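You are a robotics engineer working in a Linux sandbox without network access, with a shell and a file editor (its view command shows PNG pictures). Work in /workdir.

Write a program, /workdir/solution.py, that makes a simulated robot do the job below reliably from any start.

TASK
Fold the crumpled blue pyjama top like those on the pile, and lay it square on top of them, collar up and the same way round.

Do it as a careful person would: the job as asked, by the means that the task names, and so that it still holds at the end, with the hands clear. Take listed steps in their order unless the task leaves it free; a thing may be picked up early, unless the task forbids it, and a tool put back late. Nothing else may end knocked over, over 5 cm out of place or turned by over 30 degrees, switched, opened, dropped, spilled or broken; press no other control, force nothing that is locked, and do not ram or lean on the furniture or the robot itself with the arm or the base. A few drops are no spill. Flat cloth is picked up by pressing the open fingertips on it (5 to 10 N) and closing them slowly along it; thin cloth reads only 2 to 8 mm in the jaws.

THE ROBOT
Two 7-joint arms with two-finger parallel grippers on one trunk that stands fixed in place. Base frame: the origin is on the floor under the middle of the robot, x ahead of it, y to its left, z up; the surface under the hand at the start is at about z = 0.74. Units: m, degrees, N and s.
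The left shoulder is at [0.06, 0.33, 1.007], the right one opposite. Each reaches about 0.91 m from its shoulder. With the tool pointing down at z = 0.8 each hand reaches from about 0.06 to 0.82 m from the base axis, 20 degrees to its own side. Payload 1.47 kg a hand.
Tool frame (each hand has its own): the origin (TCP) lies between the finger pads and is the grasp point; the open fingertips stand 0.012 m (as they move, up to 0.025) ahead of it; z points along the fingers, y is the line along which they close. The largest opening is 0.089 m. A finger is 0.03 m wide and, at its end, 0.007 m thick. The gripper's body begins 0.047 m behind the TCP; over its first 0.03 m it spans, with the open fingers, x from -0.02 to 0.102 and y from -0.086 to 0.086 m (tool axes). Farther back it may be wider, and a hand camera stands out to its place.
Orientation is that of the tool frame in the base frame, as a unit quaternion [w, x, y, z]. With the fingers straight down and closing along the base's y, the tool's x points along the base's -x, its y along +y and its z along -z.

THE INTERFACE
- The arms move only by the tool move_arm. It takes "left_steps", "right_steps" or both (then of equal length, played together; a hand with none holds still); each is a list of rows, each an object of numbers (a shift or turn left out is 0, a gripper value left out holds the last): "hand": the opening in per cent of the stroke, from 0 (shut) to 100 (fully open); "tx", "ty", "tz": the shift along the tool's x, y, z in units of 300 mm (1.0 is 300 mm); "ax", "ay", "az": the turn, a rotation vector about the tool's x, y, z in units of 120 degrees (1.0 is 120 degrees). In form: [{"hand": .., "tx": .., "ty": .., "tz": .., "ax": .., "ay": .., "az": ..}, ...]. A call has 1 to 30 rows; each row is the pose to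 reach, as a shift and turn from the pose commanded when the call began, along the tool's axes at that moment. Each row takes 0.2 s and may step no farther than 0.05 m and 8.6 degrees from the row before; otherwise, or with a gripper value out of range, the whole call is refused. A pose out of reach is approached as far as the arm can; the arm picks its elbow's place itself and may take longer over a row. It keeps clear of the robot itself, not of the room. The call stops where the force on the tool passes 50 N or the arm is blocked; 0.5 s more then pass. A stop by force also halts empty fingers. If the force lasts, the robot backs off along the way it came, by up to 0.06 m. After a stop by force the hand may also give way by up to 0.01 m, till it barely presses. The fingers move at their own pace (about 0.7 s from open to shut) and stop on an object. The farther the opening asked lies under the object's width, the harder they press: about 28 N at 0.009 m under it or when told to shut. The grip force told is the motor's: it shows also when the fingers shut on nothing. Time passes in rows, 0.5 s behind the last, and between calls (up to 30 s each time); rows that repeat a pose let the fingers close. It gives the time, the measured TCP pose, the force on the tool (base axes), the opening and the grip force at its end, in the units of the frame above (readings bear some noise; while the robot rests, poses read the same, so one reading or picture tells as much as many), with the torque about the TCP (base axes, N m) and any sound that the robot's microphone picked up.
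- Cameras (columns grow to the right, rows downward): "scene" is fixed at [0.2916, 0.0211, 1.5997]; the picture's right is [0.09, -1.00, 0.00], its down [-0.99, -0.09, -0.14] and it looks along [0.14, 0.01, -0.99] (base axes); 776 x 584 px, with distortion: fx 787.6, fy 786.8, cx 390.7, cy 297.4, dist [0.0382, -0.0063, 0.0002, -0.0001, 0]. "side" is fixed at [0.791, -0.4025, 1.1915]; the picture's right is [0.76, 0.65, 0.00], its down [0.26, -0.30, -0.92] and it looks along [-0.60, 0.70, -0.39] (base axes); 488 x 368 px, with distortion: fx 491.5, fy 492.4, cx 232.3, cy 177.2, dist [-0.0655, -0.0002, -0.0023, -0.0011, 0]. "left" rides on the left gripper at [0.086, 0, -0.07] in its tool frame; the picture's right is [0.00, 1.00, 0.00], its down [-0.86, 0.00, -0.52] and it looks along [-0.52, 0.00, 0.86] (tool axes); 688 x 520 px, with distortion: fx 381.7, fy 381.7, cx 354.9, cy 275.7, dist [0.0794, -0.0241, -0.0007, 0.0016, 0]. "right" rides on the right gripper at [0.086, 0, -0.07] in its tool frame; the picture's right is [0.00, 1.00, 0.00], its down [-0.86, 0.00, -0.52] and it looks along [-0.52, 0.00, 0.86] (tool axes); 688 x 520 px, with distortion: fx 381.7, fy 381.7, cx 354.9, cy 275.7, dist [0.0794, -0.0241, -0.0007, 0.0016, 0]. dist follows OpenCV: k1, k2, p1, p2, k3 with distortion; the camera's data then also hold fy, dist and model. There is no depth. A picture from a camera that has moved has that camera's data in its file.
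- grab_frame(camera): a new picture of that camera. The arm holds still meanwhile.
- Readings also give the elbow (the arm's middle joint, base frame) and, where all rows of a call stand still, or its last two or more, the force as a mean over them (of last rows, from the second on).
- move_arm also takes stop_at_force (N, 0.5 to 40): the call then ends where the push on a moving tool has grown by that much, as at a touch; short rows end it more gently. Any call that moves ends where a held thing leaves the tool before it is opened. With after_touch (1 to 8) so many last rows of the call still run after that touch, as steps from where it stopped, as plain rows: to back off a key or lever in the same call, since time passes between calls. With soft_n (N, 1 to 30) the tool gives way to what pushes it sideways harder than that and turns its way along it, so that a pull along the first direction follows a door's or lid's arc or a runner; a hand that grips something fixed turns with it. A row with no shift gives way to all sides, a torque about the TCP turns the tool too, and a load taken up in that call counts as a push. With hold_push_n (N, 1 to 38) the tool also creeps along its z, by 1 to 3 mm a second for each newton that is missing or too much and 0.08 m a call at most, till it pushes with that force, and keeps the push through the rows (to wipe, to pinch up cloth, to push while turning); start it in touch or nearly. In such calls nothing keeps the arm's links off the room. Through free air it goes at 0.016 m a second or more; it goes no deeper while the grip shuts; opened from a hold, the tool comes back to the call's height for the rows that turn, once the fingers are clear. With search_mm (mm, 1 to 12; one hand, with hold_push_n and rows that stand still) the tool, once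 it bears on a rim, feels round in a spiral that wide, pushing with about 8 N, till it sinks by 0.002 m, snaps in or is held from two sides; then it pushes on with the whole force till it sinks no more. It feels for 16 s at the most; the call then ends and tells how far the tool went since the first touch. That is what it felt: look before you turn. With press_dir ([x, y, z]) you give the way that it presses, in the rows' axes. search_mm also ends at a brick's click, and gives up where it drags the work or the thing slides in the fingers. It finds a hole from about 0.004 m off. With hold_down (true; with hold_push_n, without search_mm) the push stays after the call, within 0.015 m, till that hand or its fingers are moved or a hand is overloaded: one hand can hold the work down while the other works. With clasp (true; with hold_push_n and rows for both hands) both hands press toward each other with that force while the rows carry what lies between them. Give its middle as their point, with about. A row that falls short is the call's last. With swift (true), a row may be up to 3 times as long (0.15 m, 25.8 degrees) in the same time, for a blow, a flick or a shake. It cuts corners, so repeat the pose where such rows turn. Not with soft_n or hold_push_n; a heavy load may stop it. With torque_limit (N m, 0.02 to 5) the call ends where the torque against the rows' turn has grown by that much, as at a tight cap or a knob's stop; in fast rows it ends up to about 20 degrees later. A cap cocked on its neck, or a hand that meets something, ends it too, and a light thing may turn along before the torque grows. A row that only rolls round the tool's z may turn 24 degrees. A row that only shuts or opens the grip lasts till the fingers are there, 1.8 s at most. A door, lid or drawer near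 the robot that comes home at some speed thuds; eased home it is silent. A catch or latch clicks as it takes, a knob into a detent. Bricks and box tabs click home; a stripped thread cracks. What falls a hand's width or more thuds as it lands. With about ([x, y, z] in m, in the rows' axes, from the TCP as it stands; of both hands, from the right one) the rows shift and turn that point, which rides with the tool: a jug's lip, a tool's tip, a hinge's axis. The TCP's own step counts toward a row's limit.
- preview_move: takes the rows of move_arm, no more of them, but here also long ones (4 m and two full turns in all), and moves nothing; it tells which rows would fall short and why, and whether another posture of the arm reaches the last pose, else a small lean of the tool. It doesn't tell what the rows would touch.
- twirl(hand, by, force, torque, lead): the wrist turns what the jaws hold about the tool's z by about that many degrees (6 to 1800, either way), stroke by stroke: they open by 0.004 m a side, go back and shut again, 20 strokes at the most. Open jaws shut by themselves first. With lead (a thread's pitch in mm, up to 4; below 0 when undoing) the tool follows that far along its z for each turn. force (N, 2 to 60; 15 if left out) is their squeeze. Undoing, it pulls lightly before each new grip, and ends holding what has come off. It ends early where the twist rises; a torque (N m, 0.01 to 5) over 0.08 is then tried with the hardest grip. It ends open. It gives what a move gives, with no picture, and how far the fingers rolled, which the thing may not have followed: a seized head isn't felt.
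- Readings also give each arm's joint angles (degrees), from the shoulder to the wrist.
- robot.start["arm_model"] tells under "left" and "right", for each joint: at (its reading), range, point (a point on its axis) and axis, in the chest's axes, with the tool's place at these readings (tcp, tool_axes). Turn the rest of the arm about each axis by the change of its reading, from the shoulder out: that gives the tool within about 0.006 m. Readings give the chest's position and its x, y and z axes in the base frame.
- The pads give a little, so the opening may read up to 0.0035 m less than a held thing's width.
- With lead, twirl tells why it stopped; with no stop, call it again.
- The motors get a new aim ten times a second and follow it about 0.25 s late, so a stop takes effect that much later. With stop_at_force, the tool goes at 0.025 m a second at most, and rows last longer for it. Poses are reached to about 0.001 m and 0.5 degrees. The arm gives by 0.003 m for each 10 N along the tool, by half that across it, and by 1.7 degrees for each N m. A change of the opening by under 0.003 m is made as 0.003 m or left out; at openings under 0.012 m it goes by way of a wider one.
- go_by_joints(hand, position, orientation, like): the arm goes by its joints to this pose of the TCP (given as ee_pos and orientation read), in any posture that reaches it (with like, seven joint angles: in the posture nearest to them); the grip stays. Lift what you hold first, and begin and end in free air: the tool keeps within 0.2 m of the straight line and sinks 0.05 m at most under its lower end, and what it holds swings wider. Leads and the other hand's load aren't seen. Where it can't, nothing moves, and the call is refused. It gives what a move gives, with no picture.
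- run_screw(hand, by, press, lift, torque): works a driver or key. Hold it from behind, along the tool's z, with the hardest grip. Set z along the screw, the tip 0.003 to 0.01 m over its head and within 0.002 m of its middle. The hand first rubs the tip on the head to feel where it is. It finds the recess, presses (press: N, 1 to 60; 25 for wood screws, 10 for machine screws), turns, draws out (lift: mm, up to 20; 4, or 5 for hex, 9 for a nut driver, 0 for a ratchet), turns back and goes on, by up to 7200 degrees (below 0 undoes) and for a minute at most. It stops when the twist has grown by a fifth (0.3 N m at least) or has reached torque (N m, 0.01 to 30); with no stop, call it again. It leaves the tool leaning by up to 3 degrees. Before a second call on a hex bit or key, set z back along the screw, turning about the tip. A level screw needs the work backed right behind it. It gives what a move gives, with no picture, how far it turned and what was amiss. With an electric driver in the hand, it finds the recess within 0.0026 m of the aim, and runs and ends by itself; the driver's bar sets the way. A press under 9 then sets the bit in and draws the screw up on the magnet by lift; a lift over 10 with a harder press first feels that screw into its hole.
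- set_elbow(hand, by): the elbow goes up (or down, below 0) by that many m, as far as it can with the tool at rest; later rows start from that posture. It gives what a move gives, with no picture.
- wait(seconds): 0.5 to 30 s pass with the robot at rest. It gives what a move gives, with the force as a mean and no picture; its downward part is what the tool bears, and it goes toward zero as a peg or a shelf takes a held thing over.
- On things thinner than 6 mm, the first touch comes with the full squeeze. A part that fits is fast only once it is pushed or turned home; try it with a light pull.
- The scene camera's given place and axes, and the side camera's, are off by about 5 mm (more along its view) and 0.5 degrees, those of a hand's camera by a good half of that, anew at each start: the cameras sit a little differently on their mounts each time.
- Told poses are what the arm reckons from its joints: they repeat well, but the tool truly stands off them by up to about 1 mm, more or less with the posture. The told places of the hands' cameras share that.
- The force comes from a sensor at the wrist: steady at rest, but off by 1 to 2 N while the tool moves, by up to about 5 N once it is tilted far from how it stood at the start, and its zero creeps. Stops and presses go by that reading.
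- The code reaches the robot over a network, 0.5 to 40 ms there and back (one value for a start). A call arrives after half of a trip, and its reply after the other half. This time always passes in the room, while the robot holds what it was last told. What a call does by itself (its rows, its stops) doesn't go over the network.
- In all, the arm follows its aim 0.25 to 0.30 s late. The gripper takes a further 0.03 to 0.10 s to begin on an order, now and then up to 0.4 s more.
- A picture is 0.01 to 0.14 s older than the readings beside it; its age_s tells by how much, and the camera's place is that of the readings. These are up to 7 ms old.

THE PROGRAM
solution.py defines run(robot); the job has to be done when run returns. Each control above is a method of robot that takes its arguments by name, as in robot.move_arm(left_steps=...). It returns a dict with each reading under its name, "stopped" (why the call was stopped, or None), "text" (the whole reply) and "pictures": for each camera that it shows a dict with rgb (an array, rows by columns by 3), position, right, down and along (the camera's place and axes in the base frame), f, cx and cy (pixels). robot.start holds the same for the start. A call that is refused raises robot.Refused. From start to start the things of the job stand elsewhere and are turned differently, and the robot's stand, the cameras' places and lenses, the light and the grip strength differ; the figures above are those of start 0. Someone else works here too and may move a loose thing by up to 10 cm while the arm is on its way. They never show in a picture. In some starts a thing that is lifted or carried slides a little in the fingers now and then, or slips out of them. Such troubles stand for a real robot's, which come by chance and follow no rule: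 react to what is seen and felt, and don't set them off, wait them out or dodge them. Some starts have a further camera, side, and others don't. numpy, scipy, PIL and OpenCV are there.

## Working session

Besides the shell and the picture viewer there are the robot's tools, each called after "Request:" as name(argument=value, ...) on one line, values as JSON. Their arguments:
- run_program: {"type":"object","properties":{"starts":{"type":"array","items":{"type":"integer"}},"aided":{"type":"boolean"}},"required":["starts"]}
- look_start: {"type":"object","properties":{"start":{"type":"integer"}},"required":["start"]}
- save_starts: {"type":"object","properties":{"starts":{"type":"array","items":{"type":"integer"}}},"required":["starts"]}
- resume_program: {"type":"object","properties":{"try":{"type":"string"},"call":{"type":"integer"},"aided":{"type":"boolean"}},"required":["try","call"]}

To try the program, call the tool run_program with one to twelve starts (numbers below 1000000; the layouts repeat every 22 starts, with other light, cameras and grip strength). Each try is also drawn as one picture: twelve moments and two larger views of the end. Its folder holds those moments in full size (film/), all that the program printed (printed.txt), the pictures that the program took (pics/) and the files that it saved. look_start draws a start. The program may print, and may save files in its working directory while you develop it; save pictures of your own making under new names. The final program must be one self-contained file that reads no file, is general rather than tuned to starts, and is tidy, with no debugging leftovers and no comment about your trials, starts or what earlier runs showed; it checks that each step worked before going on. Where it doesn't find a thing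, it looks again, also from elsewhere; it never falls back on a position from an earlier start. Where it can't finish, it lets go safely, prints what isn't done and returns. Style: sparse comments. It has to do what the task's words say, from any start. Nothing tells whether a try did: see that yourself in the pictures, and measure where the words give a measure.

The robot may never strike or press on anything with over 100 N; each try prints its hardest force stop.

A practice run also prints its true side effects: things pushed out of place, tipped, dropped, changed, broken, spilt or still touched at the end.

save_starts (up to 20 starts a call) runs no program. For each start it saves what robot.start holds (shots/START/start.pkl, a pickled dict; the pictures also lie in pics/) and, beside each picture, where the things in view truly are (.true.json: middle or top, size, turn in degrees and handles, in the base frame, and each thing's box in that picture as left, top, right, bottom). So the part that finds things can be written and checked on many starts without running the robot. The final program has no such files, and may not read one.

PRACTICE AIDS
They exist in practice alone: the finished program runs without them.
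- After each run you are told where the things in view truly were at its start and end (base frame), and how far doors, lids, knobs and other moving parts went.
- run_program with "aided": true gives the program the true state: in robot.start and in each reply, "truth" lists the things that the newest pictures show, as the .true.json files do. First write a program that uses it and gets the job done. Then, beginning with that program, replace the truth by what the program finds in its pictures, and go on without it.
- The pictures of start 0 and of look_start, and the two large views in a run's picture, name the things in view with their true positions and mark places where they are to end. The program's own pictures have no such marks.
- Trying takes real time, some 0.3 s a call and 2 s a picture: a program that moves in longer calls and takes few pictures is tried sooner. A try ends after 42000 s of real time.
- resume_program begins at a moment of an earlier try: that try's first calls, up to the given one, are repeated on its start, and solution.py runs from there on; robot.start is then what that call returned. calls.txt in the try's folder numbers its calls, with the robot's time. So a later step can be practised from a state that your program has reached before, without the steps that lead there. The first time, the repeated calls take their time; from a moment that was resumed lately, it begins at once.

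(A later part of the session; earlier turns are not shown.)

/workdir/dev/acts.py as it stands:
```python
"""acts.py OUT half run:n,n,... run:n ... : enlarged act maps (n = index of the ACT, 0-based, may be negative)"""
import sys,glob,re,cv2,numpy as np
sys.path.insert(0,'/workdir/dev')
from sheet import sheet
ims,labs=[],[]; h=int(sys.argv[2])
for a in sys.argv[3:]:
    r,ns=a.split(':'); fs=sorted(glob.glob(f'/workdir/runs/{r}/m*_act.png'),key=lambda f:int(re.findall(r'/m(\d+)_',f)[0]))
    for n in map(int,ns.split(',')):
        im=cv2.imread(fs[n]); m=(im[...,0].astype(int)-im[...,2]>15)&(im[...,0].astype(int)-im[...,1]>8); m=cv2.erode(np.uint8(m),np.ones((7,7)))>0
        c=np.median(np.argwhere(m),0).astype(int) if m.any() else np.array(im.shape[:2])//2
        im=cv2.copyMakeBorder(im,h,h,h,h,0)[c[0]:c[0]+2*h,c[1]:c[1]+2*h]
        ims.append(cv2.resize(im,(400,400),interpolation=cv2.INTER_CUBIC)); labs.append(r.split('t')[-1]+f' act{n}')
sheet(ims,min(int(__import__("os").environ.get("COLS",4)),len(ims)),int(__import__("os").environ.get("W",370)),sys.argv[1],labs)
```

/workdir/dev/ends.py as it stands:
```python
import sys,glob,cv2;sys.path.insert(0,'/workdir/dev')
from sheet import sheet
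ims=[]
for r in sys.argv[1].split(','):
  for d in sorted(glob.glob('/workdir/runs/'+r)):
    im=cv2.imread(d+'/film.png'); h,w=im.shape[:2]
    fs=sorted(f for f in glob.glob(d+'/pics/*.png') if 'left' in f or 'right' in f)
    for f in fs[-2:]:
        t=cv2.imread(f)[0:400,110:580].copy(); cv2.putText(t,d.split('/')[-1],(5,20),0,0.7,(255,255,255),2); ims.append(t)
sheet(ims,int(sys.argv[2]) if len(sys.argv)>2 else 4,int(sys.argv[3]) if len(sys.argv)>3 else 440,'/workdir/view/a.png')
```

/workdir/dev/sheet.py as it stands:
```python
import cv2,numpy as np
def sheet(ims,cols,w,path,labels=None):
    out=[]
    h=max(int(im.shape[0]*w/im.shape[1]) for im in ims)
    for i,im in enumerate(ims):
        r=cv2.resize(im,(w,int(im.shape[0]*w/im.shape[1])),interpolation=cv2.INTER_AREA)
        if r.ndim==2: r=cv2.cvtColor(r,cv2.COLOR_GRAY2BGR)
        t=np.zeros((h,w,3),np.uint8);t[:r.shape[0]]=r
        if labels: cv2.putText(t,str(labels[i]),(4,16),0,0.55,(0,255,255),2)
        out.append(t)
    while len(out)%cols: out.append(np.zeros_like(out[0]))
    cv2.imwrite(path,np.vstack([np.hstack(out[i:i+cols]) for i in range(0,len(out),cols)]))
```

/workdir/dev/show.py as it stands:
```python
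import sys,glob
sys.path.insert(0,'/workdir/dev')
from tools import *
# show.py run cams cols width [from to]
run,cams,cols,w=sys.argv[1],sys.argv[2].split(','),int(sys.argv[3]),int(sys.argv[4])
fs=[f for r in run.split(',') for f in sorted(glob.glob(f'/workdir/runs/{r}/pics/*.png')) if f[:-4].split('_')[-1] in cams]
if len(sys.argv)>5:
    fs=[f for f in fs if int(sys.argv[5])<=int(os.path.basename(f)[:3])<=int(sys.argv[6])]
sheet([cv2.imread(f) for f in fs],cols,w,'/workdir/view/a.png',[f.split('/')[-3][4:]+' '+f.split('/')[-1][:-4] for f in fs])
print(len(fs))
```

Request:
run_program(starts=[97,100,87,86,80,91], aided=true)

```text
start 97: the program ran to its end; ended at 441 s after 272 calls; force stops 0; side effects: none; picture: runs/021_start97/film.png
truly, at the start (base frame, m): blue pyjama top middle [0.636, -0.296, 0.766], its own corners (two of the hem, then the upper outer ends) [[0.654, -0.302, 0.741], [0.618, -0.245, 0.741], [0.595, -0.21, 0.745], [0.703, -0.368, 0.741]], the middle of its top edge [0.632, -0.181, 0.741], 24% lying open
truly, at the end (base frame, m): blue pyjama top middle [0.573, -0.647, 0.799], its own corners (two of the hem, then the upper outer ends) [[0.651, -0.584, 0.797], [0.616, -0.683, 0.805], [0.609, -0.592, 0.799], [0.616, -0.577, 0.807]], the middle of its top edge [0.686, -0.652, 0.783], 26% lying open; folded green pyjama top middle [0.586, -0.654, 0.771], turned -89.0 degrees; folded yellow pyjama top middle [0.586, -0.657, 0.75], turned -91.0 degrees

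start 100: the program ran to its end; ended at 608 s after 365 calls; force stops 0; side effects: none; picture: runs/021_start100/film.png
truly, at the start (base frame, m): blue pyjama top middle [0.685, 0.281, 0.766], its own corners (two of the hem, then the upper outer ends) [[0.701, 0.271, 0.741], [0.682, 0.335, 0.741], [0.669, 0.375, 0.745], [0.731, 0.194, 0.741]], the middle of its top edge [0.713, 0.393, 0.741], 24% lying open; folded green pyjama top middle [0.701, -0.115, 0.771], turned -89.0 degrees; folded yellow pyjama top middle [0.7, -0.124, 0.75], turned -91.0 degrees
truly, at the end (base frame, m): blue pyjama top middle [0.672, 0.24, 0.748], its own corners (two of the hem, then the upper outer ends) [[0.803, 0.056, 0.742], [0.598, 0.03, 0.767], [0.595, 0.37, 0.771], [0.847, 0.361, 0.761]], the middle of its top edge [0.645, 0.435, 0.742], 64% lying open
The top is not folded and stacked: time

start 87: the program ran to its end; ended at 246 s after 148 calls; force stops 0; side effects: none; picture: runs/021_start87/film.png
truly, at the start (base frame, m): blue pyjama top middle [0.579, -0.225, 0.766], its own corners (two of the hem, then the upper outer ends) [[0.595, -0.235, 0.741], [0.574, -0.172, 0.741], [0.56, -0.132, 0.745], [0.628, -0.311, 0.741]], the middle of its top edge [0.602, -0.113, 0.741], 24% lying open; folded green pyjama top middle [0.551, -0.615, 0.771], turned -89.0 degrees; folded yellow pyjama top middle [0.55, -0.623, 0.75], turned -91.0 degrees
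truly, at the end (base frame, m): blue pyjama top middle [0.533, 0.11, 0.757], its own corners (two of the hem, then the upper outer ends) [[0.589, 0.22, 0.78], [0.495, 0.188, 0.745], [0.536, 0.052, 0.754], [0.516, 0.122, 0.77]], the middle of its top edge [0.501, 0.213, 0.742], 24% lying open; wash basket middle [0.95, 0.22, 0.772], turned -87.0 degrees
The top is not folded and stacked: the arms are in each other's way

start 86: the program ran to its end; ended at 693 s after 413 calls; force stops 0; side effects: none; picture: runs/021_start86/film.png
truly, at the start (base frame, m): blue pyjama top middle [0.449, -0.112, 0.766], its own corners (two of the hem, then the upper outer ends) [[0.466, -0.12, 0.741], [0.434, -0.061, 0.741], [0.414, -0.024, 0.745], [0.512, -0.189, 0.741]], the middle of its top edge [0.453, 0.002, 0.741], 24% lying open; folded green pyjama top middle [0.451, -0.515, 0.771], turned -89.0 degrees; folded yellow pyjama top middle [0.45, -0.523, 0.75], turned -91.0 degrees
truly, at the end (base frame, m): blue pyjama top middle [0.431, -0.507, 0.798], its own corners (two of the hem, then the upper outer ends) [[0.521, -0.468, 0.79], [0.512, -0.529, 0.787], [0.468, -0.499, 0.797], [0.47, -0.535, 0.799]], the middle of its top edge [0.547, -0.513, 0.783], 27% lying open; folded green pyjama top middle [0.44, -0.505, 0.771], turned -90.0 degrees; folded yellow pyjama top middle [0.44, -0.51, 0.75], turned -92.0 degrees

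start 80: the program ran to its end; ended at 355 s after 220 calls; force stops 0; side effects: none; picture: runs/021_start80/film.png
truly, at the start (base frame, m): blue pyjama top middle [0.683, 0.263, 0.766], its own corners (two of the hem, then the upper outer ends) [[0.7, 0.255, 0.741], [0.673, 0.316, 0.741], [0.655, 0.354, 0.745], [0.741, 0.182, 0.741]], the middle of its top edge [0.696, 0.377, 0.741], 24% lying open; folded green pyjama top middle [0.601, -0.115, 0.771], turned -89.0 degrees; folded yellow pyjama top middle [0.6, -0.123, 0.75], turned -91.0 degrees
truly, at the end (base frame, m): blue pyjama top middle [0.582, -0.105, 0.796], its own corners (two of the hem, then the upper outer ends) [[0.665, -0.048, 0.793], [0.697, -0.152, 0.786], [0.633, -0.092, 0.79], [0.6, -0.085, 0.817]], the middle of its top edge [0.692, -0.108, 0.783], 28% lying open; folded green pyjama top middle [0.601, -0.115, 0.771], turned -89.0 degrees; folded yellow pyjama top middle [0.6, -0.123, 0.75], turned -91.0 degrees

start 91: the program ran to its end; ended at 268 s after 165 calls; force stops 0; side effects: none; picture: runs/021_start91/film.png
truly, at the start (base frame, m): blue pyjama top middle [0.409, 0.034, 0.766], its own corners (two of the hem, then the upper outer ends) [[0.425, 0.024, 0.741], [0.403, 0.087, 0.741], [0.388, 0.126, 0.745], [0.46, -0.051, 0.741]], the middle of its top edge [0.43, 0.147, 0.741], 24% lying open; folded green pyjama top middle [0.401, -0.365, 0.771], turned -89.0 degrees; folded yellow pyjama top middle [0.4, -0.373, 0.75], turned -91.0 degrees
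truly, at the end (base frame, m): blue pyjama top middle [0.39, -0.363, 0.796], its own corners (two of the hem, then the upper outer ends) [[0.502, -0.312, 0.793], [0.491, -0.414, 0.788], [0.437, -0.418, 0.805], [0.412, -0.356, 0.786]], the middle of its top edge [0.499, -0.347, 0.79], 25% lying open; folded green pyjama top middle [0.401, -0.365, 0.771], turned -89.0 degrees; folded yellow pyjama top middle [0.4, -0.373, 0.75], turned -91.0 degrees
```

```bash
cd /workdir; for s in 97 100 87 86 80 91; do echo == $s; grep "^ACT\|SET DOWN\|^BOX\|fault\|DONE\|SLID\|READY\|leant\|STOP\|REFUSED" runs/021_start$s/log.txt | grep -v "STOP the push\|STOP.*touch" | sed 's/ cost / /; s/ keys [0-9]*//' | cut -c1-165; done
```

```text
== 97
   #16 28.0s r85 move29 R [0.679, -0.114, 0.765] F[-0.3, -0.4, 0.3] g0.0 q[15, 50, 4, 76, -4, 53, 2] STOP stopped in row 12 (right hand): the force on the tool chang
BOX centre [0.596, -0.662] axis 2.3 w 0.173 l 0.212 fill 0.96 spill 0.003
   #25 43.2s r129 move29 R [0.596, -0.662, 0.807] F[0.1, 0.2, -0.4] g0.0 q[-4, 48, -37, 83, 32, 59, -17] STOP stopped in row 17 (right hand): the force on the tool c
ACT 0.0 strip R(0.606,-0.181 27 0,0) -> R(0.509,0.216 27 4,-2)  on 110 r149
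ACT 35.3 ends L(0.514,0.204 25 0,0) R(0.705,-0.142 57 0,0) -> L(0.716,0.166 6 -5,-3) R(0.796,-0.287 39 7,-0)  on 10 r578
ACT 67.2 edge L(0.552,-0.154 -62 0,0) R(0.799,-0.245 40 8,6) -> L(0.731,0.107 -112 -0,-3) R(0.821,-0.141 -10 18,1)  on 20 r1006
ACT 74.1 hem1+cuff1 L(0.732,0.110 -3 0,-0) R(0.431,0.049 41 0,0) -> L(0.698,0.103 91 -7,-4) R(0.776,-0.180 135 5,1)  on 17 r1442
ACT 98.1 hem-1+cuff-1 L(0.708,0.106 -51 0,-0) R(0.804,-0.172 57 11,17) -> L(0.697,0.019 -48 -1,-3) R(0.810,-0.272 60 10,15)  on 17 r2036
READY foldable True rough 30.2 corners [0.039, 0.0, 0.032, 0.004] neck 0.006 hem 0.043
ACT 0.7 fold L(0.453,-0.022 -85 0,0) R(0.424,-0.305 -70 0,0) -> L(0.542,-0.014 -85 -29,-4) R(0.584,-0.286 -70 -37,-3)  on 5 r2529
ACT 1.9  L(0.703,0.014 -83 1,-5) R(0.818,-0.241 -53 15,-20) -> L(0.614,0.003 -83 25,-2) R(0.597,-0.277 -53 20,-19)  on -173 r2851
BOX centre [0.589, -0.177] axis -84.1 w 0.164 l 0.386 fill 0.94 spill 0.012
ACT 9.9  L(0.530,-0.002 -174 20,2) R(0.633,0.009 -24 -14,6) -> L(0.561,-0.296 -174 24,-11) R(0.654,-0.274 -24 -17,38)  on -84 r3163
BOX centre [0.598, -0.262] axis -84.5 w 0.163 l 0.210 fill 0.96 spill 0.005
BOX centre [0.596, -0.662] axis 2.2 w 0.173 l 0.211 fill 0.96 spill 0.003
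   shape fault 0.89
ACT 18.3  L(0.528,-0.175 20 27,-15) R(0.653,-0.159 35 -8,-6) -> L(0.485,-0.013 -68 4,-24) R(0.503,-0.137 -53 10,14) top L(0.735,0.030 -68 6,-24) R(0.756,-0.091 -53 1
BOX centre [0.563, -0.057] axis 12.8 w 0.163 l 0.229 fill 0.92 spill 0.005
   shape fault 0.86
SLID [0.596, -0.662] 0.36
BOX centre [0.573, -0.299] axis 7.0 w 0.174 l 0.212 fill 0.96 spill 0.003
ACT 3.3  L(0.463,-0.018 103 15,-12) R(0.472,-0.132 -77 11,8) -> L(0.486,-0.249 91 32,-13) R(0.484,-0.364 -83 18,10) top L(0.743,-0.224 91 52,-20) R(0.741,-0.327 -83 
BOX centre [0.565, -0.302] axis 4.5 w 0.160 l 0.221 fill 0.97 spill 0.006
   shape fault 1.06
   place fault 1.02 off [-0.009, -0.002] -2.5 out [0.014, -0.0] in [0.014, 0.018] motif [0.02, 0.011]
   shape fault 1.06
ACT 1.8  L(0.472,-0.249 -86 2,-25) R(0.469,-0.366 -86 -2,20) -> L(0.487,-0.249 -81 25,-21) R(0.492,-0.365 -81 22,28) top L(0.736,-0.216 -81 42,-26) R(0.740,-0.321 -8
BOX centre [0.575, -0.292] axis 6.8 w 0.175 l 0.219 fill 0.94 spill 0.004
   shape fault 0.45
   place fault 0.58 off [0.002, 0.006] -0.2 out [-0.0, 0.005] in [0.005, 0.01] motif [0.013, 0.004]
DONE
SLID [0.573, -0.299] -0.364
== 100
   #12 21.6s r61 move29 L [0.685, 0.467, 0.765] F[-0.4, 0.1, 0.6] g0.0 q[-9, 47, -4, 82, 4, 50, -2] STOP stopped in row 12 (left hand): the force on the tool changed
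BOX centre [0.696, -0.118] axis 1.5 w 0.174 l 0.213 fill 0.96 spill 0.004
   #22 42.4s r121 move29 R [0.696, -0.119, 0.805] F[0.0, -0.1, 0.1] g0.0 q[9, 51, 13, 69, -12, 61, 5] STOP stopped in row 17 (right hand): the force on the tool chan
ACT 0.7 strip L(0.742,0.185 12 0,0) -> L(0.551,0.024 12 10,28)  on -110 r136
ACT 81.9 ends L(0.636,0.411 -23 0,-0) R(0.537,0.018 -20 0,0) -> L(0.830,0.510 -9 20,-0) R(0.830,0.050 -6 46,5)  on -0 r587
ACT 145.0 hem1+hem-1 L(0.559,0.379 80 0,0) R(0.580,0.104 95 0,0) -> L(0.914,0.282 45 41,-18) R(0.782,0.054 60 33,-2)  on -30 r1096
ACT 115.7 hem-1+cuff-1 L(0.525,0.139 -27 0,0) R(0.788,0.053 4 30,2) -> L(0.841,0.339 -112 17,-0) R(0.776,0.061 -81 49,-17)  on -7 r1811
READY foldable True rough 7.6 corners [0.008, 0.013, 0.038, 0.001] neck 0.009 hem 0.023
ACT 0.8 fold L(0.527,0.367 -68 0,0) R(0.561,0.057 97 0,0) -> L(0.615,0.382 -68 -29,-4) R(0.650,0.068 97 0,3)  on 7 r2413
ACT 0.5  L(0.544,0.310 -68 0,0) -> L(0.631,0.325 -68 -27,-4)  on 7 r2673
ACT 3.2  L(0.860,0.351 -25 23,-11) -> L(0.690,0.322 -25 22,-10)  on -175 r2905
ACT 1.5  L(0.812,0.075 -55 14,-21) -> L(0.726,0.059 -55 23,-18)  on -175 r3155
BOX centre [0.675, 0.232] axis 91.3 w 0.136 l 0.410 fill 0.96 spill 0.015
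SET DOWN <run_path>.Trouble: the sides are not folded to the width of the pile
ACT 82.3 ends L(0.611,0.412 28 0,0) R(0.714,0.043 22 9,4) -> L(0.830,0.510 12 20,-0) R(0.830,0.050 6 42,10)  on -0 r3330
ACT 0.6 strip L(0.700,0.426 25 0,0) -> L(0.551,0.024 25 10,28)  on -110 r3720
ACT 81.9 ends L(0.692,0.392 -22 0,-0) R(0.533,0.028 -10 0,0) -> L(0.830,0.510 2 20,-0) R(0.830,0.050 13 46,5)  on -0 r4003
ACT 0.6 strip L(0.695,0.136 -55 0,0) -> L(0.551,0.024 -55 10,28)  on -110 r4381
ACT 82.0 ends L(0.765,0.375 -40 0,-0) R(0.544,0.035 -17 0,0) -> L(0.830,0.510 -7 20,-0) R(0.830,0.050 17 46,5)  on -0 r4711
ACT 144.7 hem1+hem-1 L(0.558,0.420 88 0,0) R(0.537,0.151 88 0,0) -> L(0.907,0.278 64 37,-11) R(0.784,0.053 64 33,-2)  on -30 r5183
ACT 115.1 hem-1+cuff-1 L(0.525,0.131 -26 0,0) R(0.781,0.050 20 24,8) -> L(0.842,0.332 -112 17,-1) R(0.777,0.061 -66 47,-14)  on -7 r5544
READY foldable True rough 35.9 corners [0.019, 0.003, 0.041, 0.005] neck 0.014 hem 0.034
ACT 118.6 hem1+cuff1 L(0.852,0.351 -28 22,-12) R(0.800,0.047 31 26,15) -> L(0.863,0.328 -33 23,-12) R(0.788,0.038 26 21,17)  on -7 r6103
READY foldable False rough 20.2 corners [0.025, 0.007, 0.027, 0.003] neck 0.014 hem 0.017
ACT 127.7 hem1+cuff1 L(0.862,0.318 -33 21,-14) R(0.806,0.042 27 27,14) -> L(0.845,0.344 -35 19,-13) R(0.776,0.061 25 22,17)  on -7 r6757
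READY foldable True rough 1.5 corners [0.025, 0.007, 0.01, 0.008] neck 0.01 hem 0.002
ACT 0.8 fold L(0.527,0.389 78 0,0) R(0.527,0.045 93 0,0) -> L(0.615,0.389 78 -30,-2) R(0.616,0.049 93 -8,1)  on 3 r7469
ACT 0.6  L(0.527,0.343 -72 0,0) -> L(0.615,0.353 -72 -30,-2)  on 3 r7870
ACT 5.6  L(0.840,0.333 -44 18,-17) R(0.785,0.067 46 21,22) -> L(0.656,0.318 -44 20,-17) R(0.701,0.077 46 23,21)  on -179 r8122
SET DOWN <run_path>.GiveUp: time
== 87
   #16 28.2s r89 move29 R [0.67, -0.059, 0.764] F[0.0, 0.0, 0.5] g0.0 q[18, 53, 7, 72, -7, 55, 4] STOP stopped in row 12 (right hand): the force on the tool changed 
BOX centre [0.548, -0.618] axis 1.6 w 0.176 l 0.215 fill 0.96 spill 0.004
   #25 43.6s r138 move29 R [0.549, -0.618, 0.805] F[0.3, 0.0, 0.2] g0.0 q[6, 38, -42, 102, 32, 51, -21] STOP stopped in row 17 (right hand): the force on the tool ch
ACT 0.0 strip R(0.640,-0.322 28 0,0) -> R(0.470,0.216 28 8,-10)  on 110 r160
ACT 25.0 ends L(0.459,0.227 17 0,0) R(0.594,-0.156 25 0,0) -> L(0.677,0.186 8 -15,-3) R(0.757,-0.267 16 -1,-1)  on 10 r633
ACT 42.2 hem1+hem-1 L(0.434,0.066 -84 0,0) R(0.465,-0.196 81 0,0) -> L(0.745,0.062 -91 7,-3) R(0.747,-0.191 74 -1,2)  on -0 r1216
READY foldable True rough 83.0 corners [-0.003, 0.015, 0.017, 0.083] neck 0.016 hem 0.006
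ACT 45.2 hem1+cuff1 L(0.452,0.124 11 0,0) R(0.753,0.077 11 25,5) -> L(0.724,0.203 -62 -5,-3) R(0.767,-0.088 -62 19,-20)  on 13 r1608
READY foldable True rough 0.0 corners [0.004, 0.013, 0.002, 0.0] neck 0.001 hem -0.004
ACT 0.6 fold L(0.373,-0.007 -66 0,0) R(0.521,-0.208 -51 0,0) -> L(0.556,0.075 -66 -37,-16) R(0.600,-0.168 -51 -26,-13)  on 24 r2195
ACT 1.5  L(0.718,0.213 -68 0,-0) R(0.779,-0.098 -38 16,-12) -> L(0.526,0.134 -68 24,13) R(0.703,-0.139 -38 28,-7)  on -158 r2450
BOX centre [0.574, 0.019] axis 112.6 w 0.158 l 0.436 fill 0.98 spill 0.007
ACT 20.3  L(0.601,-0.192 -22 32,-13) R(0.707,-0.148 -37 -8,6) -> L(0.471,0.151 -22 27,18) R(0.575,0.196 -37 -7,18)  on 113 r2730
SET DOWN <run_path>.Trouble: the arms are in each other's way
SET DOWN <run_path>.Trouble: the arms are in each other's way
SET DOWN <run_path>.Trouble: the arms are in each other's way
SET DOWN <run_path>.Trouble: the arms are in each other's way
SET DOWN <run_path>.Trouble: the arms are in each other's way
SET DOWN <run_path>.Trouble: the arms are in each other's way
SET DOWN <run_path>.Trouble: the arms are in each other's way
SET DOWN <run_path>.Trouble: the arms are in each other's way
SET DOWN <run_path>.GiveUp: the arms are in each other's way
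== 86
   #16 27.8s r79 move29 R [0.632, -0.111, 0.765] F[0.0, -0.1, 0.7] g0.0 q[13, 42, 8, 91, -8, 47, 4] STOP stopped in row 12 (right hand): the force on the tool change
BOX centre [0.449, -0.514] axis 1.4 w 0.174 l 0.209 fill 0.96 spill 0.003
   #25 42.5s r123 move29 R [0.449, -0.514, 0.806] F[0.1, 0.4, 0.7] g0.0 q[-3, 9, -21, 136, 5, 35, -4] STOP stopped in row 16 (right hand): the force on the tool chan
ACT 0.0 strip R(0.523,-0.193 40 0,0) -> R(0.462,0.227 40 1,-5)  on 100 r142
ACT 19.1 ends L(0.463,0.226 -3 0,-0) R(0.539,-0.142 -4 0,0) -> L(0.617,0.234 5 -28,-10) R(0.774,-0.199 4 4,1)  on 20 r576
ACT 31.8 edge L(0.538,-0.042 -64 0,0) R(0.761,-0.168 10 5,1) -> L(0.579,0.206 -74 -19,-23) R(0.781,0.036 -1 21,13)  on 50 r1084
ACT 58.7 hem1+cuff1 L(0.582,0.196 38 0,0) R(0.403,-0.017 77 0,0) -> L(0.371,0.186 65 9,1) R(0.301,-0.107 104 18,-4)  on 173 r1625
READY foldable True rough 119.2 corners [0.047, 0.016, 0.068, 0.001] neck 0.005 hem 0.062
ACT 54.6 cuff1+cuff-1 L(0.730,-0.051 -64 9,-18) R(0.311,-0.091 88 0,0) -> L(0.439,0.291 -0 10,3) R(0.297,-0.080 152 28,-10)  on 160 r2204
ACT 37.5 hem1+hem-1 L(0.646,0.130 -109 -0,0) R(0.553,-0.117 56 0,0) -> L(0.580,0.185 -40 -19,-23) R(0.773,0.015 125 15,14)  on 50 r2655
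   #140 238.1s r2952 move1 L [0.261, -0.154, 1.199] F[-0.3, 0.0, -0.2] g0.0 q[50, 5, 17, 74, 0, 89, 28] R [0.497, -0.353, 1.191] F[0.1, 0.0, -0.8] g3.6 q[16, 1, -19,
SET DOWN <run_path>.Trouble: stopped in row 1 (left hand): the held thing left the tool; the commanded pose is now the measured one
ACT 0.0 strip R(0.413,0.024 80 0,0) -> R(0.462,0.227 80 1,-5)  on 100 r3195
ACT 19.1 ends L(0.476,0.262 -3 0,-0) R(0.555,-0.108 2 0,0) -> L(0.617,0.234 5 -28,-10) R(0.774,-0.199 10 4,1)  on 20 r3602
ACT 29.8 edge L(0.615,0.184 18 0,0) R(0.474,0.000 92 0,0) -> L(0.424,0.206 26 9,-6) R(0.292,-0.022 99 26,-15)  on 150 r3993
ACT 0.0 strip R(0.612,-0.095 56 0,0) -> R(0.462,0.227 56 1,-5)  on 100 r4419
ACT 19.1 ends L(0.481,0.225 -4 0,-0) R(0.565,-0.139 33 0,0) -> L(0.617,0.234 3 -28,-10) R(0.774,-0.199 40 4,1)  on 20 r4728
ACT 42.4 hem1+cuff1 L(0.517,0.100 -80 1,-5) R(0.518,-0.155 100 0,0) -> L(0.364,0.160 -96 7,-5) R(0.293,-0.094 84 19,-4)  on 173 r5261
ACT 19.4 ends L(0.340,0.183 59 0,0) R(0.650,-0.067 57 0,0) -> L(0.617,0.234 28 -28,-10) R(0.774,-0.199 26 4,1)  on 20 r5746
READY foldable True rough 2909.5 corners [0.003, 0.019, 0.008, 0.019] neck 0.088 hem -0.0
ACT 29.1 hem-1+cuff-1 L(0.620,0.212 -6 0,-0) R(0.376,0.061 25 0,0) -> L(0.310,0.072 65 23,5) R(0.371,-0.202 96 9,-0)  on -173 r6150
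READY foldable True rough 0.0 corners [0.007, 0.005, 0.016, 0.008] neck 0.006 hem 0.005
ACT 0.6 fold L(0.293,0.079 -89 0,0) R(0.370,-0.206 91 0,0) -> L(0.499,0.082 -89 -40,-1) R(0.459,-0.204 91 -40,-1)  on 1 r6758
ACT 0.7  L(0.711,0.076 -91 -0,0) R(0.636,-0.206 74 0,0) -> L(0.489,0.080 -91 17,1) R(0.547,-0.200 74 16,-1)  on 179 r7169
BOX centre [0.502, -0.02] axis 90.6 w 0.169 l 0.428 fill 0.96 spill 0.003
ACT 5.2  L(0.447,-0.222 1 20,0) R(0.564,-0.220 -29 -22,12) -> L(0.443,0.153 1 20,10) R(0.569,0.142 -29 -20,22)  on 91 r7455
BOX centre [0.502, 0.086] axis 90.9 w 0.170 l 0.208 fill 0.97 spill 0.002
BOX centre [0.449, -0.514] axis 1.3 w 0.175 l 0.208 fill 0.97 spill 0.004
   shape fault 0.61
SLID [0.449, -0.514] 0.1
BOX centre [0.443, -0.41] axis 5.4 w 0.175 l 0.208 fill 0.97 spill 0.004
ACT 7.3  L(0.568,-0.011 -14 -19,5) R(0.441,-0.009 1 20,0) -> L(0.348,-0.353 78 30,-19) R(0.363,-0.480 99 29,25) top L(0.585,-0.334 78 36,-24) R(0.600,-0.454 99 -2,22
BOX centre [0.444, -0.412] axis 5.5 w 0.176 l 0.225 fill 0.96 spill 0.007
   shape fault 0.56
   place fault 0.34 off [0.001, -0.002] 0.1 out [0.003, 0.005] in [-0.002, 0.006] motif [0.004, 0.006]
DONE
SLID [0.443, -0.41] -0.104
== 80
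   #12 22.2s r61 move29 L [0.733, 0.444, 0.765] F[-0.1, 0.1, 0.5] g0.0 q[-7, 56, -3, 64, 3, 58, -1] STOP stopped in row 12 (left hand): the force on the tool changed
BOX centre [0.599, -0.116] axis 2.1 w 0.174 l 0.214 fill 0.96 spill 0.004
   #22 40.8s r118 move29 R [0.599, -0.117, 0.802] F[-0.5, 0.1, 2.9] g0.0 q[8, 33, 15, 100, -11, 47, 7] STOP stopped in row 18 (right hand): the force on the tool cha
ACT 0.3 strip L(0.756,0.178 21 5,2) -> L(0.475,0.041 21 18,24)  on -120 r136
ACT 33.0 ends L(0.621,0.406 -27 0,-0) R(0.456,0.039 -30 0,0) -> L(0.745,0.470 -3 -1,2) R(0.745,0.010 -6 14,2)  on -0 r634
ACT 64.5 hem1+hem-1 L(0.489,0.351 75 0,0) R(0.489,0.081 90 0,0) -> L(0.837,0.260 55 17,-3) R(0.747,0.014 70 14,3)  on -20 r1293
ACT 65.8 hem-1+cuff-1 L(0.488,0.134 -45 0,0) R(0.750,0.009 -1 15,-0) -> L(0.746,0.352 -118 -4,3) R(0.705,0.061 -74 21,-10)  on -17 r1706
READY foldable True rough 98.8 corners [-0.002, 0.09, 0.051, 0.0] neck 0.012 hem 0.036
ACT 65.3 hem1+cuff1 L(0.759,0.374 -43 0,-0) R(0.743,0.053 63 9,18) -> L(0.742,0.354 -48 -5,1) R(0.703,0.055 59 1,20)  on -17 r2313
READY foldable True rough 31.2 corners [0.008, 0.086, 0.007, 0.0] neck 0.005 hem -0.001
ACT 0.5 fold L(0.425,0.408 82 0,0) R(0.435,0.094 82 0,0) -> L(0.614,0.382 82 -30,5) R(0.523,0.082 82 -25,3)  on -8 r2835
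ACT 0.8  L(0.744,0.325 65 0,0) R(0.702,0.046 65 4,9) -> L(0.658,0.344 65 20,-4) R(0.615,0.065 65 29,3)  on 170 r3111
BOX centre [0.609, 0.254] axis 79.3 w 0.177 l 0.434 fill 0.95 spill 0.004
ACT 6.9  L(0.632,0.042 -11 -10,2) R(0.506,0.066 19 24,8) -> L(0.681,0.298 -11 -15,-33) R(0.544,0.312 19 27,11)  on 79 r3327
BOX centre [0.606, 0.256] axis 80.0 w 0.174 l 0.220 fill 0.96 spill 0.005
BOX centre [0.6, -0.116] axis 2.0 w 0.174 l 0.215 fill 0.96 spill 0.004
   shape fault 0.45
ACT 9.9  L(0.655,0.139 -10 -15,3) R(0.524,0.171 -40 10,19) -> L(0.500,-0.051 100 16,-16) R(0.514,-0.185 70 10,15) top L(0.751,-0.055 100 25,-20) R(0.762,-0.164 70 10
BOX centre [0.596, -0.131] axis -2.7 w 0.197 l 0.225 fill 0.94 spill 0.007
   shape fault 0.72
   place fault 2.06 off [-0.004, -0.016] -4.7 out [0.006, 0.036] in [0.014, 0.017] motif [0.01, 0.005]
   shape fault 0.72
ACT 1.8  L(0.493,-0.057 -93 -1,-20) R(0.500,-0.196 -93 1,15) -> L(0.493,-0.046 -85 13,-19) R(0.520,-0.183 -85 14,20) top L(0.748,-0.028 -85 18,-21) R(0.772,-0.153 -8
BOX centre [0.595, -0.107] axis 3.6 w 0.191 l 0.228 fill 0.93 spill 0.006
   shape fault 0.53
   place fault 0.97 off [-0.005, 0.009] 1.6 out [0.013, 0.017] in [0.007, 0.007] motif [0.0, 0.003]
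DONE
== 91
   #15 24.2s r71 move29 L [0.59, 0.042, 0.764] F[-0.2, 0.4, 0.2] g0.0 q[10, 42, 21, 93, -19, 47, 11] STOP stopped in row 12 (left hand): the force on the tool change
BOX centre [0.402, -0.362] axis 2.0 w 0.172 l 0.211 fill 0.97 spill 0.004
   #24 41.5s r119 move29 R [0.402, -0.363, 0.805] F[-0.6, -0.2, 0.9] g0.0 q[0, -5, -5, 154, 0, 31, 0] STOP stopped in row 17 (right hand): the force on the tool chan
ACT 0.2 strip L(0.471,-0.054 16 0,0) -> L(0.356,-0.176 16 19,23)  on -130 r137
ACT 16.5 ends L(0.564,0.153 -23 0,-0) R(0.348,-0.176 -22 0,0) -> L(0.746,0.199 -10 -1,3) R(0.589,-0.234 -9 -28,10)  on -20 r591
ACT 36.8 hem1+hem-1 L(0.452,0.168 -108 0,-0) R(0.372,-0.086 72 0,0) -> L(0.250,0.022 -50 24,19) R(0.418,-0.178 130 6,9)  on -140 r1104
READY foldable True rough 3.1 corners [0.013, 0.027, 0.015, 0.044] neck 0.006 hem 0.008
ACT 0.3 fold L(0.454,0.261 42 0,0) R(0.256,0.043 42 0,0) -> L(0.555,0.148 42 -27,30) R(0.318,-0.025 42 -27,30)  on -48 r1528
ACT 0.4  L(0.672,-0.045 40 4,3) R(0.432,-0.170 40 0,0) -> L(0.540,0.112 40 13,-10) R(0.375,-0.102 40 26,-31)  on 130 r1790
BOX centre [0.472, 0.055] axis 41.4 w 0.168 l 0.424 fill 0.98 spill 0.008
ACT 2.3  L(0.282,-0.032 -34 12,-8) R(0.365,-0.125 -49 -17,19) -> L(0.552,0.212 -34 -20,-37) R(0.643,0.120 -49 -8,25)  on 41 r2148
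BOX centre [0.558, 0.13] axis 40.7 w 0.170 l 0.211 fill 0.94 spill 0.002
BOX centre [0.402, -0.363] axis 2.1 w 0.172 l 0.211 fill 0.97 spill 0.004
   shape fault 0.59
ACT 7.1  L(0.527,0.019 -49 -3,4) R(0.440,0.112 -49 38,-7) -> L(0.313,-0.302 77 22,-8) R(0.313,-0.429 87 20,39) top L(0.554,-0.298 77 34,-12) R(0.553,-0.416 87 -1,39)
BOX centre [0.397, -0.36] axis 3.0 w 0.170 l 0.223 fill 0.97 spill 0.004
   shape fault 0.45
   place fault 0.97 off [-0.005, 0.003] 0.9 out [0.006, 0.004] in [0.006, 0.01] motif [-0.005, 0.021]
DONE
```

```bash
cd /workdir; python dev/ends.py 021_start97,021_start86,021_start80,021_start91 4 440
```

```text
(no output)
```

View /workdir/view/a.png

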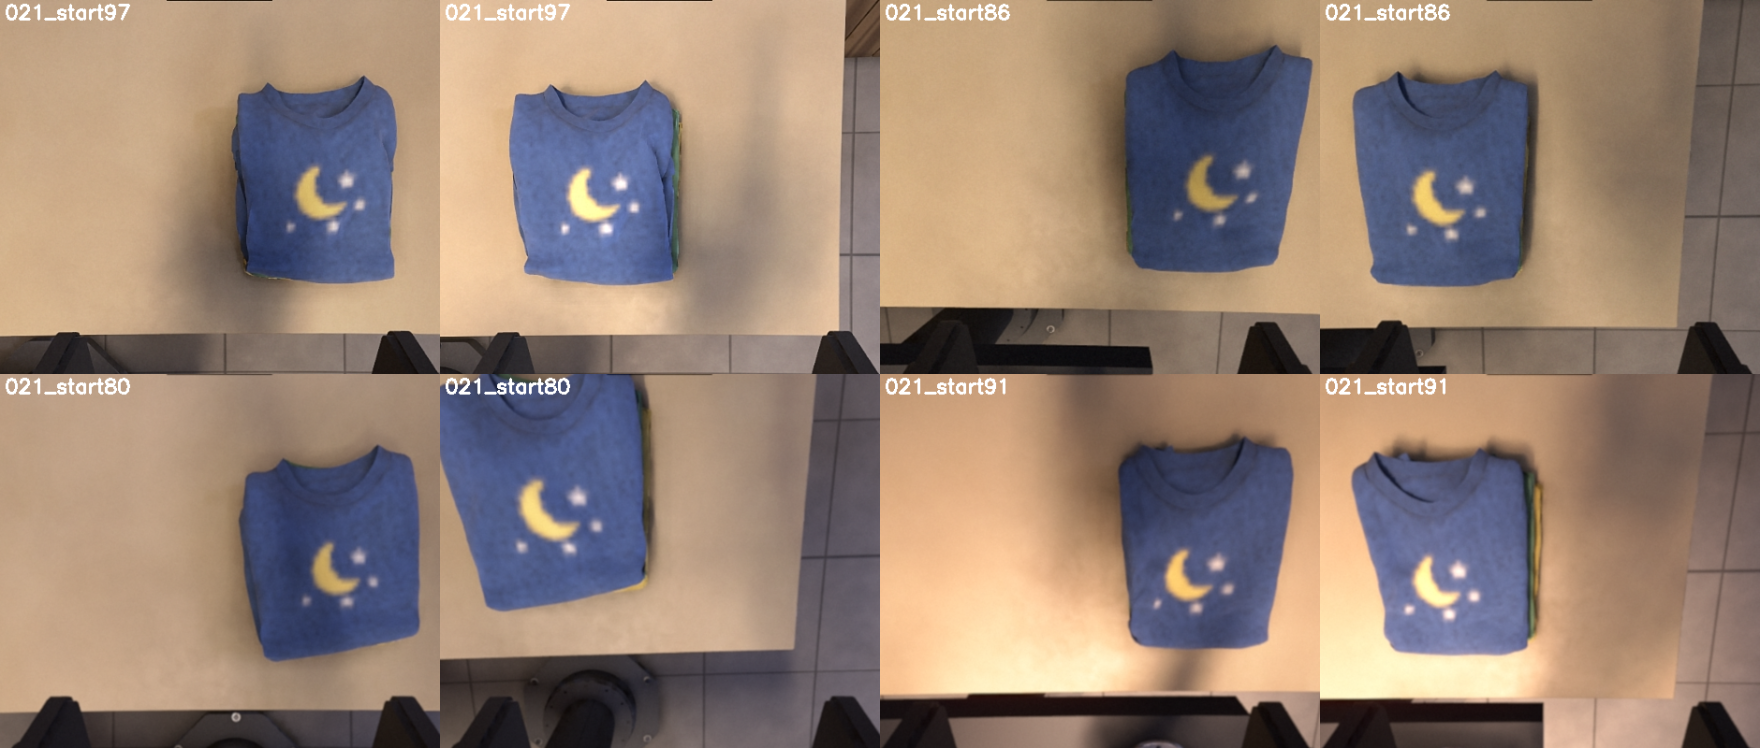

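```bash
cd /workdir; grep -v "^   hold\|^FIT" runs/021_start87/log.txt | tail -32 | cut -c1-250; tail -8 runs/021_start87/calls.txt | cut -c1-200; python dev/show.py 021_start87 scene,side 4 440 150 400; ls runs/021_start87/pics | tail -8; ls runs/021_start87/film
```

```text
   #129 214.2s r2704 move6 L [0.458, 0.106, 0.884] F[-0.3, 0.2, -0.1] g23.6 q[85, -1, -47, 136, -40, 40, 0] R [0.634, -0.162, 0.882] F[-0.3, -0.6, -0.1] g23.2 q[29, 18, -12, 118, -31, 22, 83] 
   #130 216.8s r2713 go_b0 L [0.46, 0.35, 1.185] F[0.1, -0.1, 0.3] g23.6 q[-2, -10, 0, 92, 0, 98, -2] 
   #131 219.1s r2719 move9 L [0.461, 0.174, 1.236] F[0.2, 0.4, -0.3] g88.8 q[3, -24, 17, 104, -3, 73, 21] R [0.46, -0.095, 1.236] F[-0.1, -0.4, -0.3] g88.8 q[37, -17, 1, 100, -18, 73, 40] 
FOUND blue top pics 2 z 0.747 area 0.0677 centre [0.574, 0.018] long [0.454]
   truth {'centre': [0.571, 0.025, 0.749], 'corners': [[0.731, -0.15, 0.753], [0.546, 0.243, 0.742], [0.43, 0.166, 0.756], [0.592, -0.21, 0.743]], 'top_z': 0.781, 'own_corners': [[0.729, -0.146, 0.767], [0.63, -0.172, 0.763], [0.537, 0.05, 0.755], [0
BOX centre [0.574, 0.019] axis 112.6 w 0.158 l 0.436 fill 0.98 spill 0.007
STRIP at call 133
PICS strip 135
ACT cost 20.3  L(0.601,-0.192 -22 32,-13) R(0.707,-0.148 -37 -8,6) -> L(0.471,0.151 -22 27,18) R(0.575,0.196 -37 -7,18)  on 113 keys 6 r2730
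   #136 226.6s r2752 move10 R [0.71, -0.154, 0.881] F[-0.1, -0.2, -0.8] g34.0 q[15, 52, -8, 53, 20, 80, 42] 
   #137 230.3s r2765 move12 L [0.588, -0.185, 0.881] F[-0.3, -0.2, 0.2] g34.0 q[27, 42, 24, 86, -68, 31, 73] 
   #138 232.5s r2771 go_b0 L [0.588, -0.185, 0.881] F[-0.1, 0.2, 0.5] g34.0 q[49, 39, -4, 89, -42, 20, 60] 
   #139 233.5s r2776 move2 L [0.588, -0.186, 0.831] F[0.1, 0.0, 0.2] g34.0 q[46, 44, -1, 87, -39, 19, 57] R [0.71, -0.151, 0.831] F[-0.3, 0.1, -0.8] g34.0 q[18, 55, -10, 55, 16, 75, 44] 
   #140 234.8s r2797 move3 L [0.588, -0.188, 0.773] F[0.0, -0.1, 1.2] g34.0 q[45, 52, 0, 82, -38, 20, 55] R [0.711, -0.15, 0.772] F[0.1, -0.2, 0.2] g34.0 q[17, 62, -9, 53, 17, 72, 43] 
   #141 235.5s r2816 move1 L [0.588, -0.188, 0.772] F[-0.6, 0.4, 3.2] g34.0 q[45, 52, -1, 82, -38, 20, 56] R [0.711, -0.15, 0.77] F[-0.1, -0.3, 1.9] g34.0 q[17, 62, -9, 53, 17, 71, 43] 
   #142 236.3s r2835 move1 L [0.589, -0.188, 0.772] F[-1.4, 0.3, 4.8] g34.0 q[45, 52, -1, 81, -38, 19, 56] R [0.712, -0.15, 0.77] F[-0.7, -0.1, 3.9] g34.0 q[17, 62, -9, 53, 17, 71, 43] 
   #143 237.1s r2853 move1 L [0.589, -0.189, 0.772] F[-1.0, 0.7, 5.9] g34.0 q[46, 52, -1, 81, -38, 19, 56] R [0.711, -0.15, 0.77] F[-0.1, -0.3, 4.3] g34.0 q[17, 62, -9, 53, 17, 71, 43] 
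   #144 238.6s r2899 move5 L [0.595, -0.174, 0.773] F[-0.3, -1.4, 4.2] g2.0 q[44, 51, -1, 84, -38, 17, 55] R [0.718, -0.141, 0.77] F[-0.8, -0.9, 3.5] g6.0 q[17, 66, -9, 45, 16, 75, 45] 
   #145 242.9s r3030 move18 L [0.458, 0.145, 0.79] F[0.1, 0.4, 0.8] g2.0 q[46, 11, -13, 140, -63, 31, 67] R [0.578, 0.188, 0.79] F[-0.2, -0.2, -0.1] g5.6 q[41, 63, -2, 51, 23, 61, 66] 
PICS before release 147
   #148 246.1s r3108 move6 L [0.435, 0.2, 0.89] F[-0.2, 0.2, -0.1] g24.0 q[44, -14, -13, 150, -53, 41, 48] R [0.554, 0.242, 0.888] F[-0.2, -0.3, 0.1] g24.4 q[45, 56, -2, 49, 23, 61, 72] 
SET DOWN <run_path>.Trouble: the arms are in each other's way
SET DOWN <run_path>.Trouble: the arms are in each other's way
SET DOWN <run_path>.Trouble: the arms are in each other's way
SET DOWN <run_path>.Trouble: the arms are in each other's way
SET DOWN <run_path>.Trouble: the arms are in each other's way
SET DOWN <run_path>.Trouble: the arms are in each other's way
SET DOWN <run_path>.Trouble: the arms are in each other's way
SET DOWN <run_path>.Trouble: the arms are in each other's way
SET DOWN <run_path>.GiveUp: the arms are in each other's way
RETURNED {'name': 'folded green pyjama top', 'centre': [0.551, -0.615, 0.771], 'size': [0.189, 0.229, 0.021], 'yaw': -89.0, 'tilt': 0, 'foot_top_z': [0.761, 0.782]} {'name': 'folded yellow pyjama top', 'centre': [0.55, -0.624, 0.75], 'size': [0.189, 
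END 246.1 {'name': 'blue pyjama top', 'centre': [0.533, 0.11, 0.757], 'corners': [[0.639, 0.073, 0.761], [0.568, 0.235, 0.744], [0.428, 0.168, 0.75], [0.497, -0.006, 0.76]], 'top_z': 0.791, 'own_corners': [[0.589, 0.22, 0.78], [0.495, 0.188, 0.745], 
141 235.5 s move_arm
142 236.3 s move_arm
143 237.1 s move_arm
144 238.6 s move_arm
145 242.9 s move_arm
146 242.9 s grab_frame
147 243.0 s grab_frame
148 246.1 s move_arm
6
157_scene.json
157_scene.png
158_side.json
158_side.png
170_scene.json
170_scene.png
171_side.json
171_side.png
00_0s.png
01_20s.png
02_49s.png
03_66s.png
04_79s.png
05_102s.png
06_118s.png
07_137s.png
08_166s.png
09_195s.png
10_220s.png
11_246s.png
```

View /workdir/runs/021_start87/film.png

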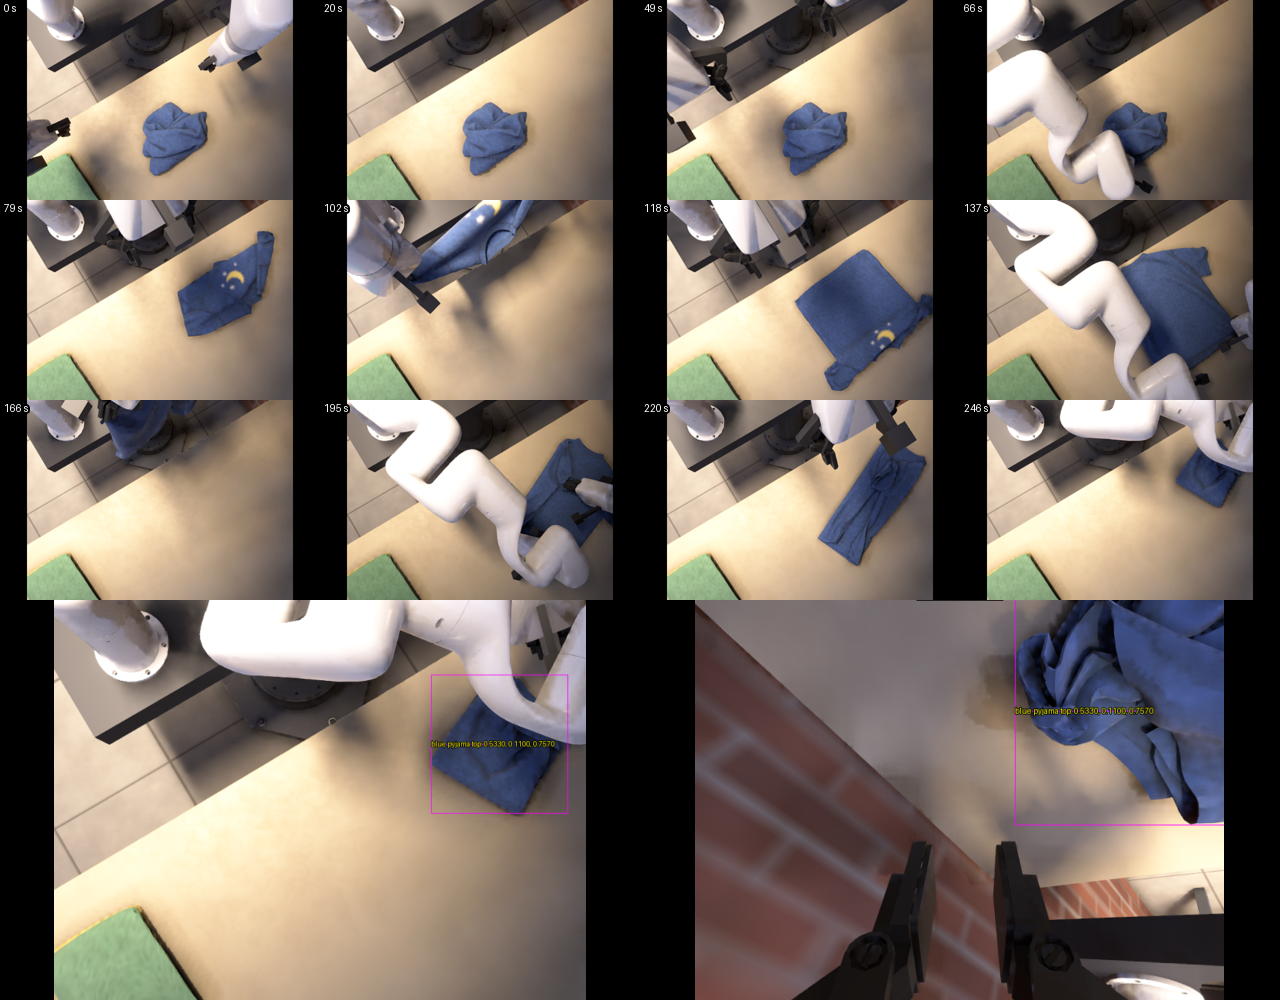

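```bash
cd /workdir; python dev/acts.py view/a.png 150 021_start100:3,4,5,6,7,8,14,15,16,17,18,19; COLS=5 W=340 python dev/acts.py view/b.png 150 021_start86:2,3,4,5,8,9,11,12,13,14 021_start97:2,3,4,5 021_start80:3,4,5 021_start87:3,4 021_start91:3
```

```text
(no output)
```

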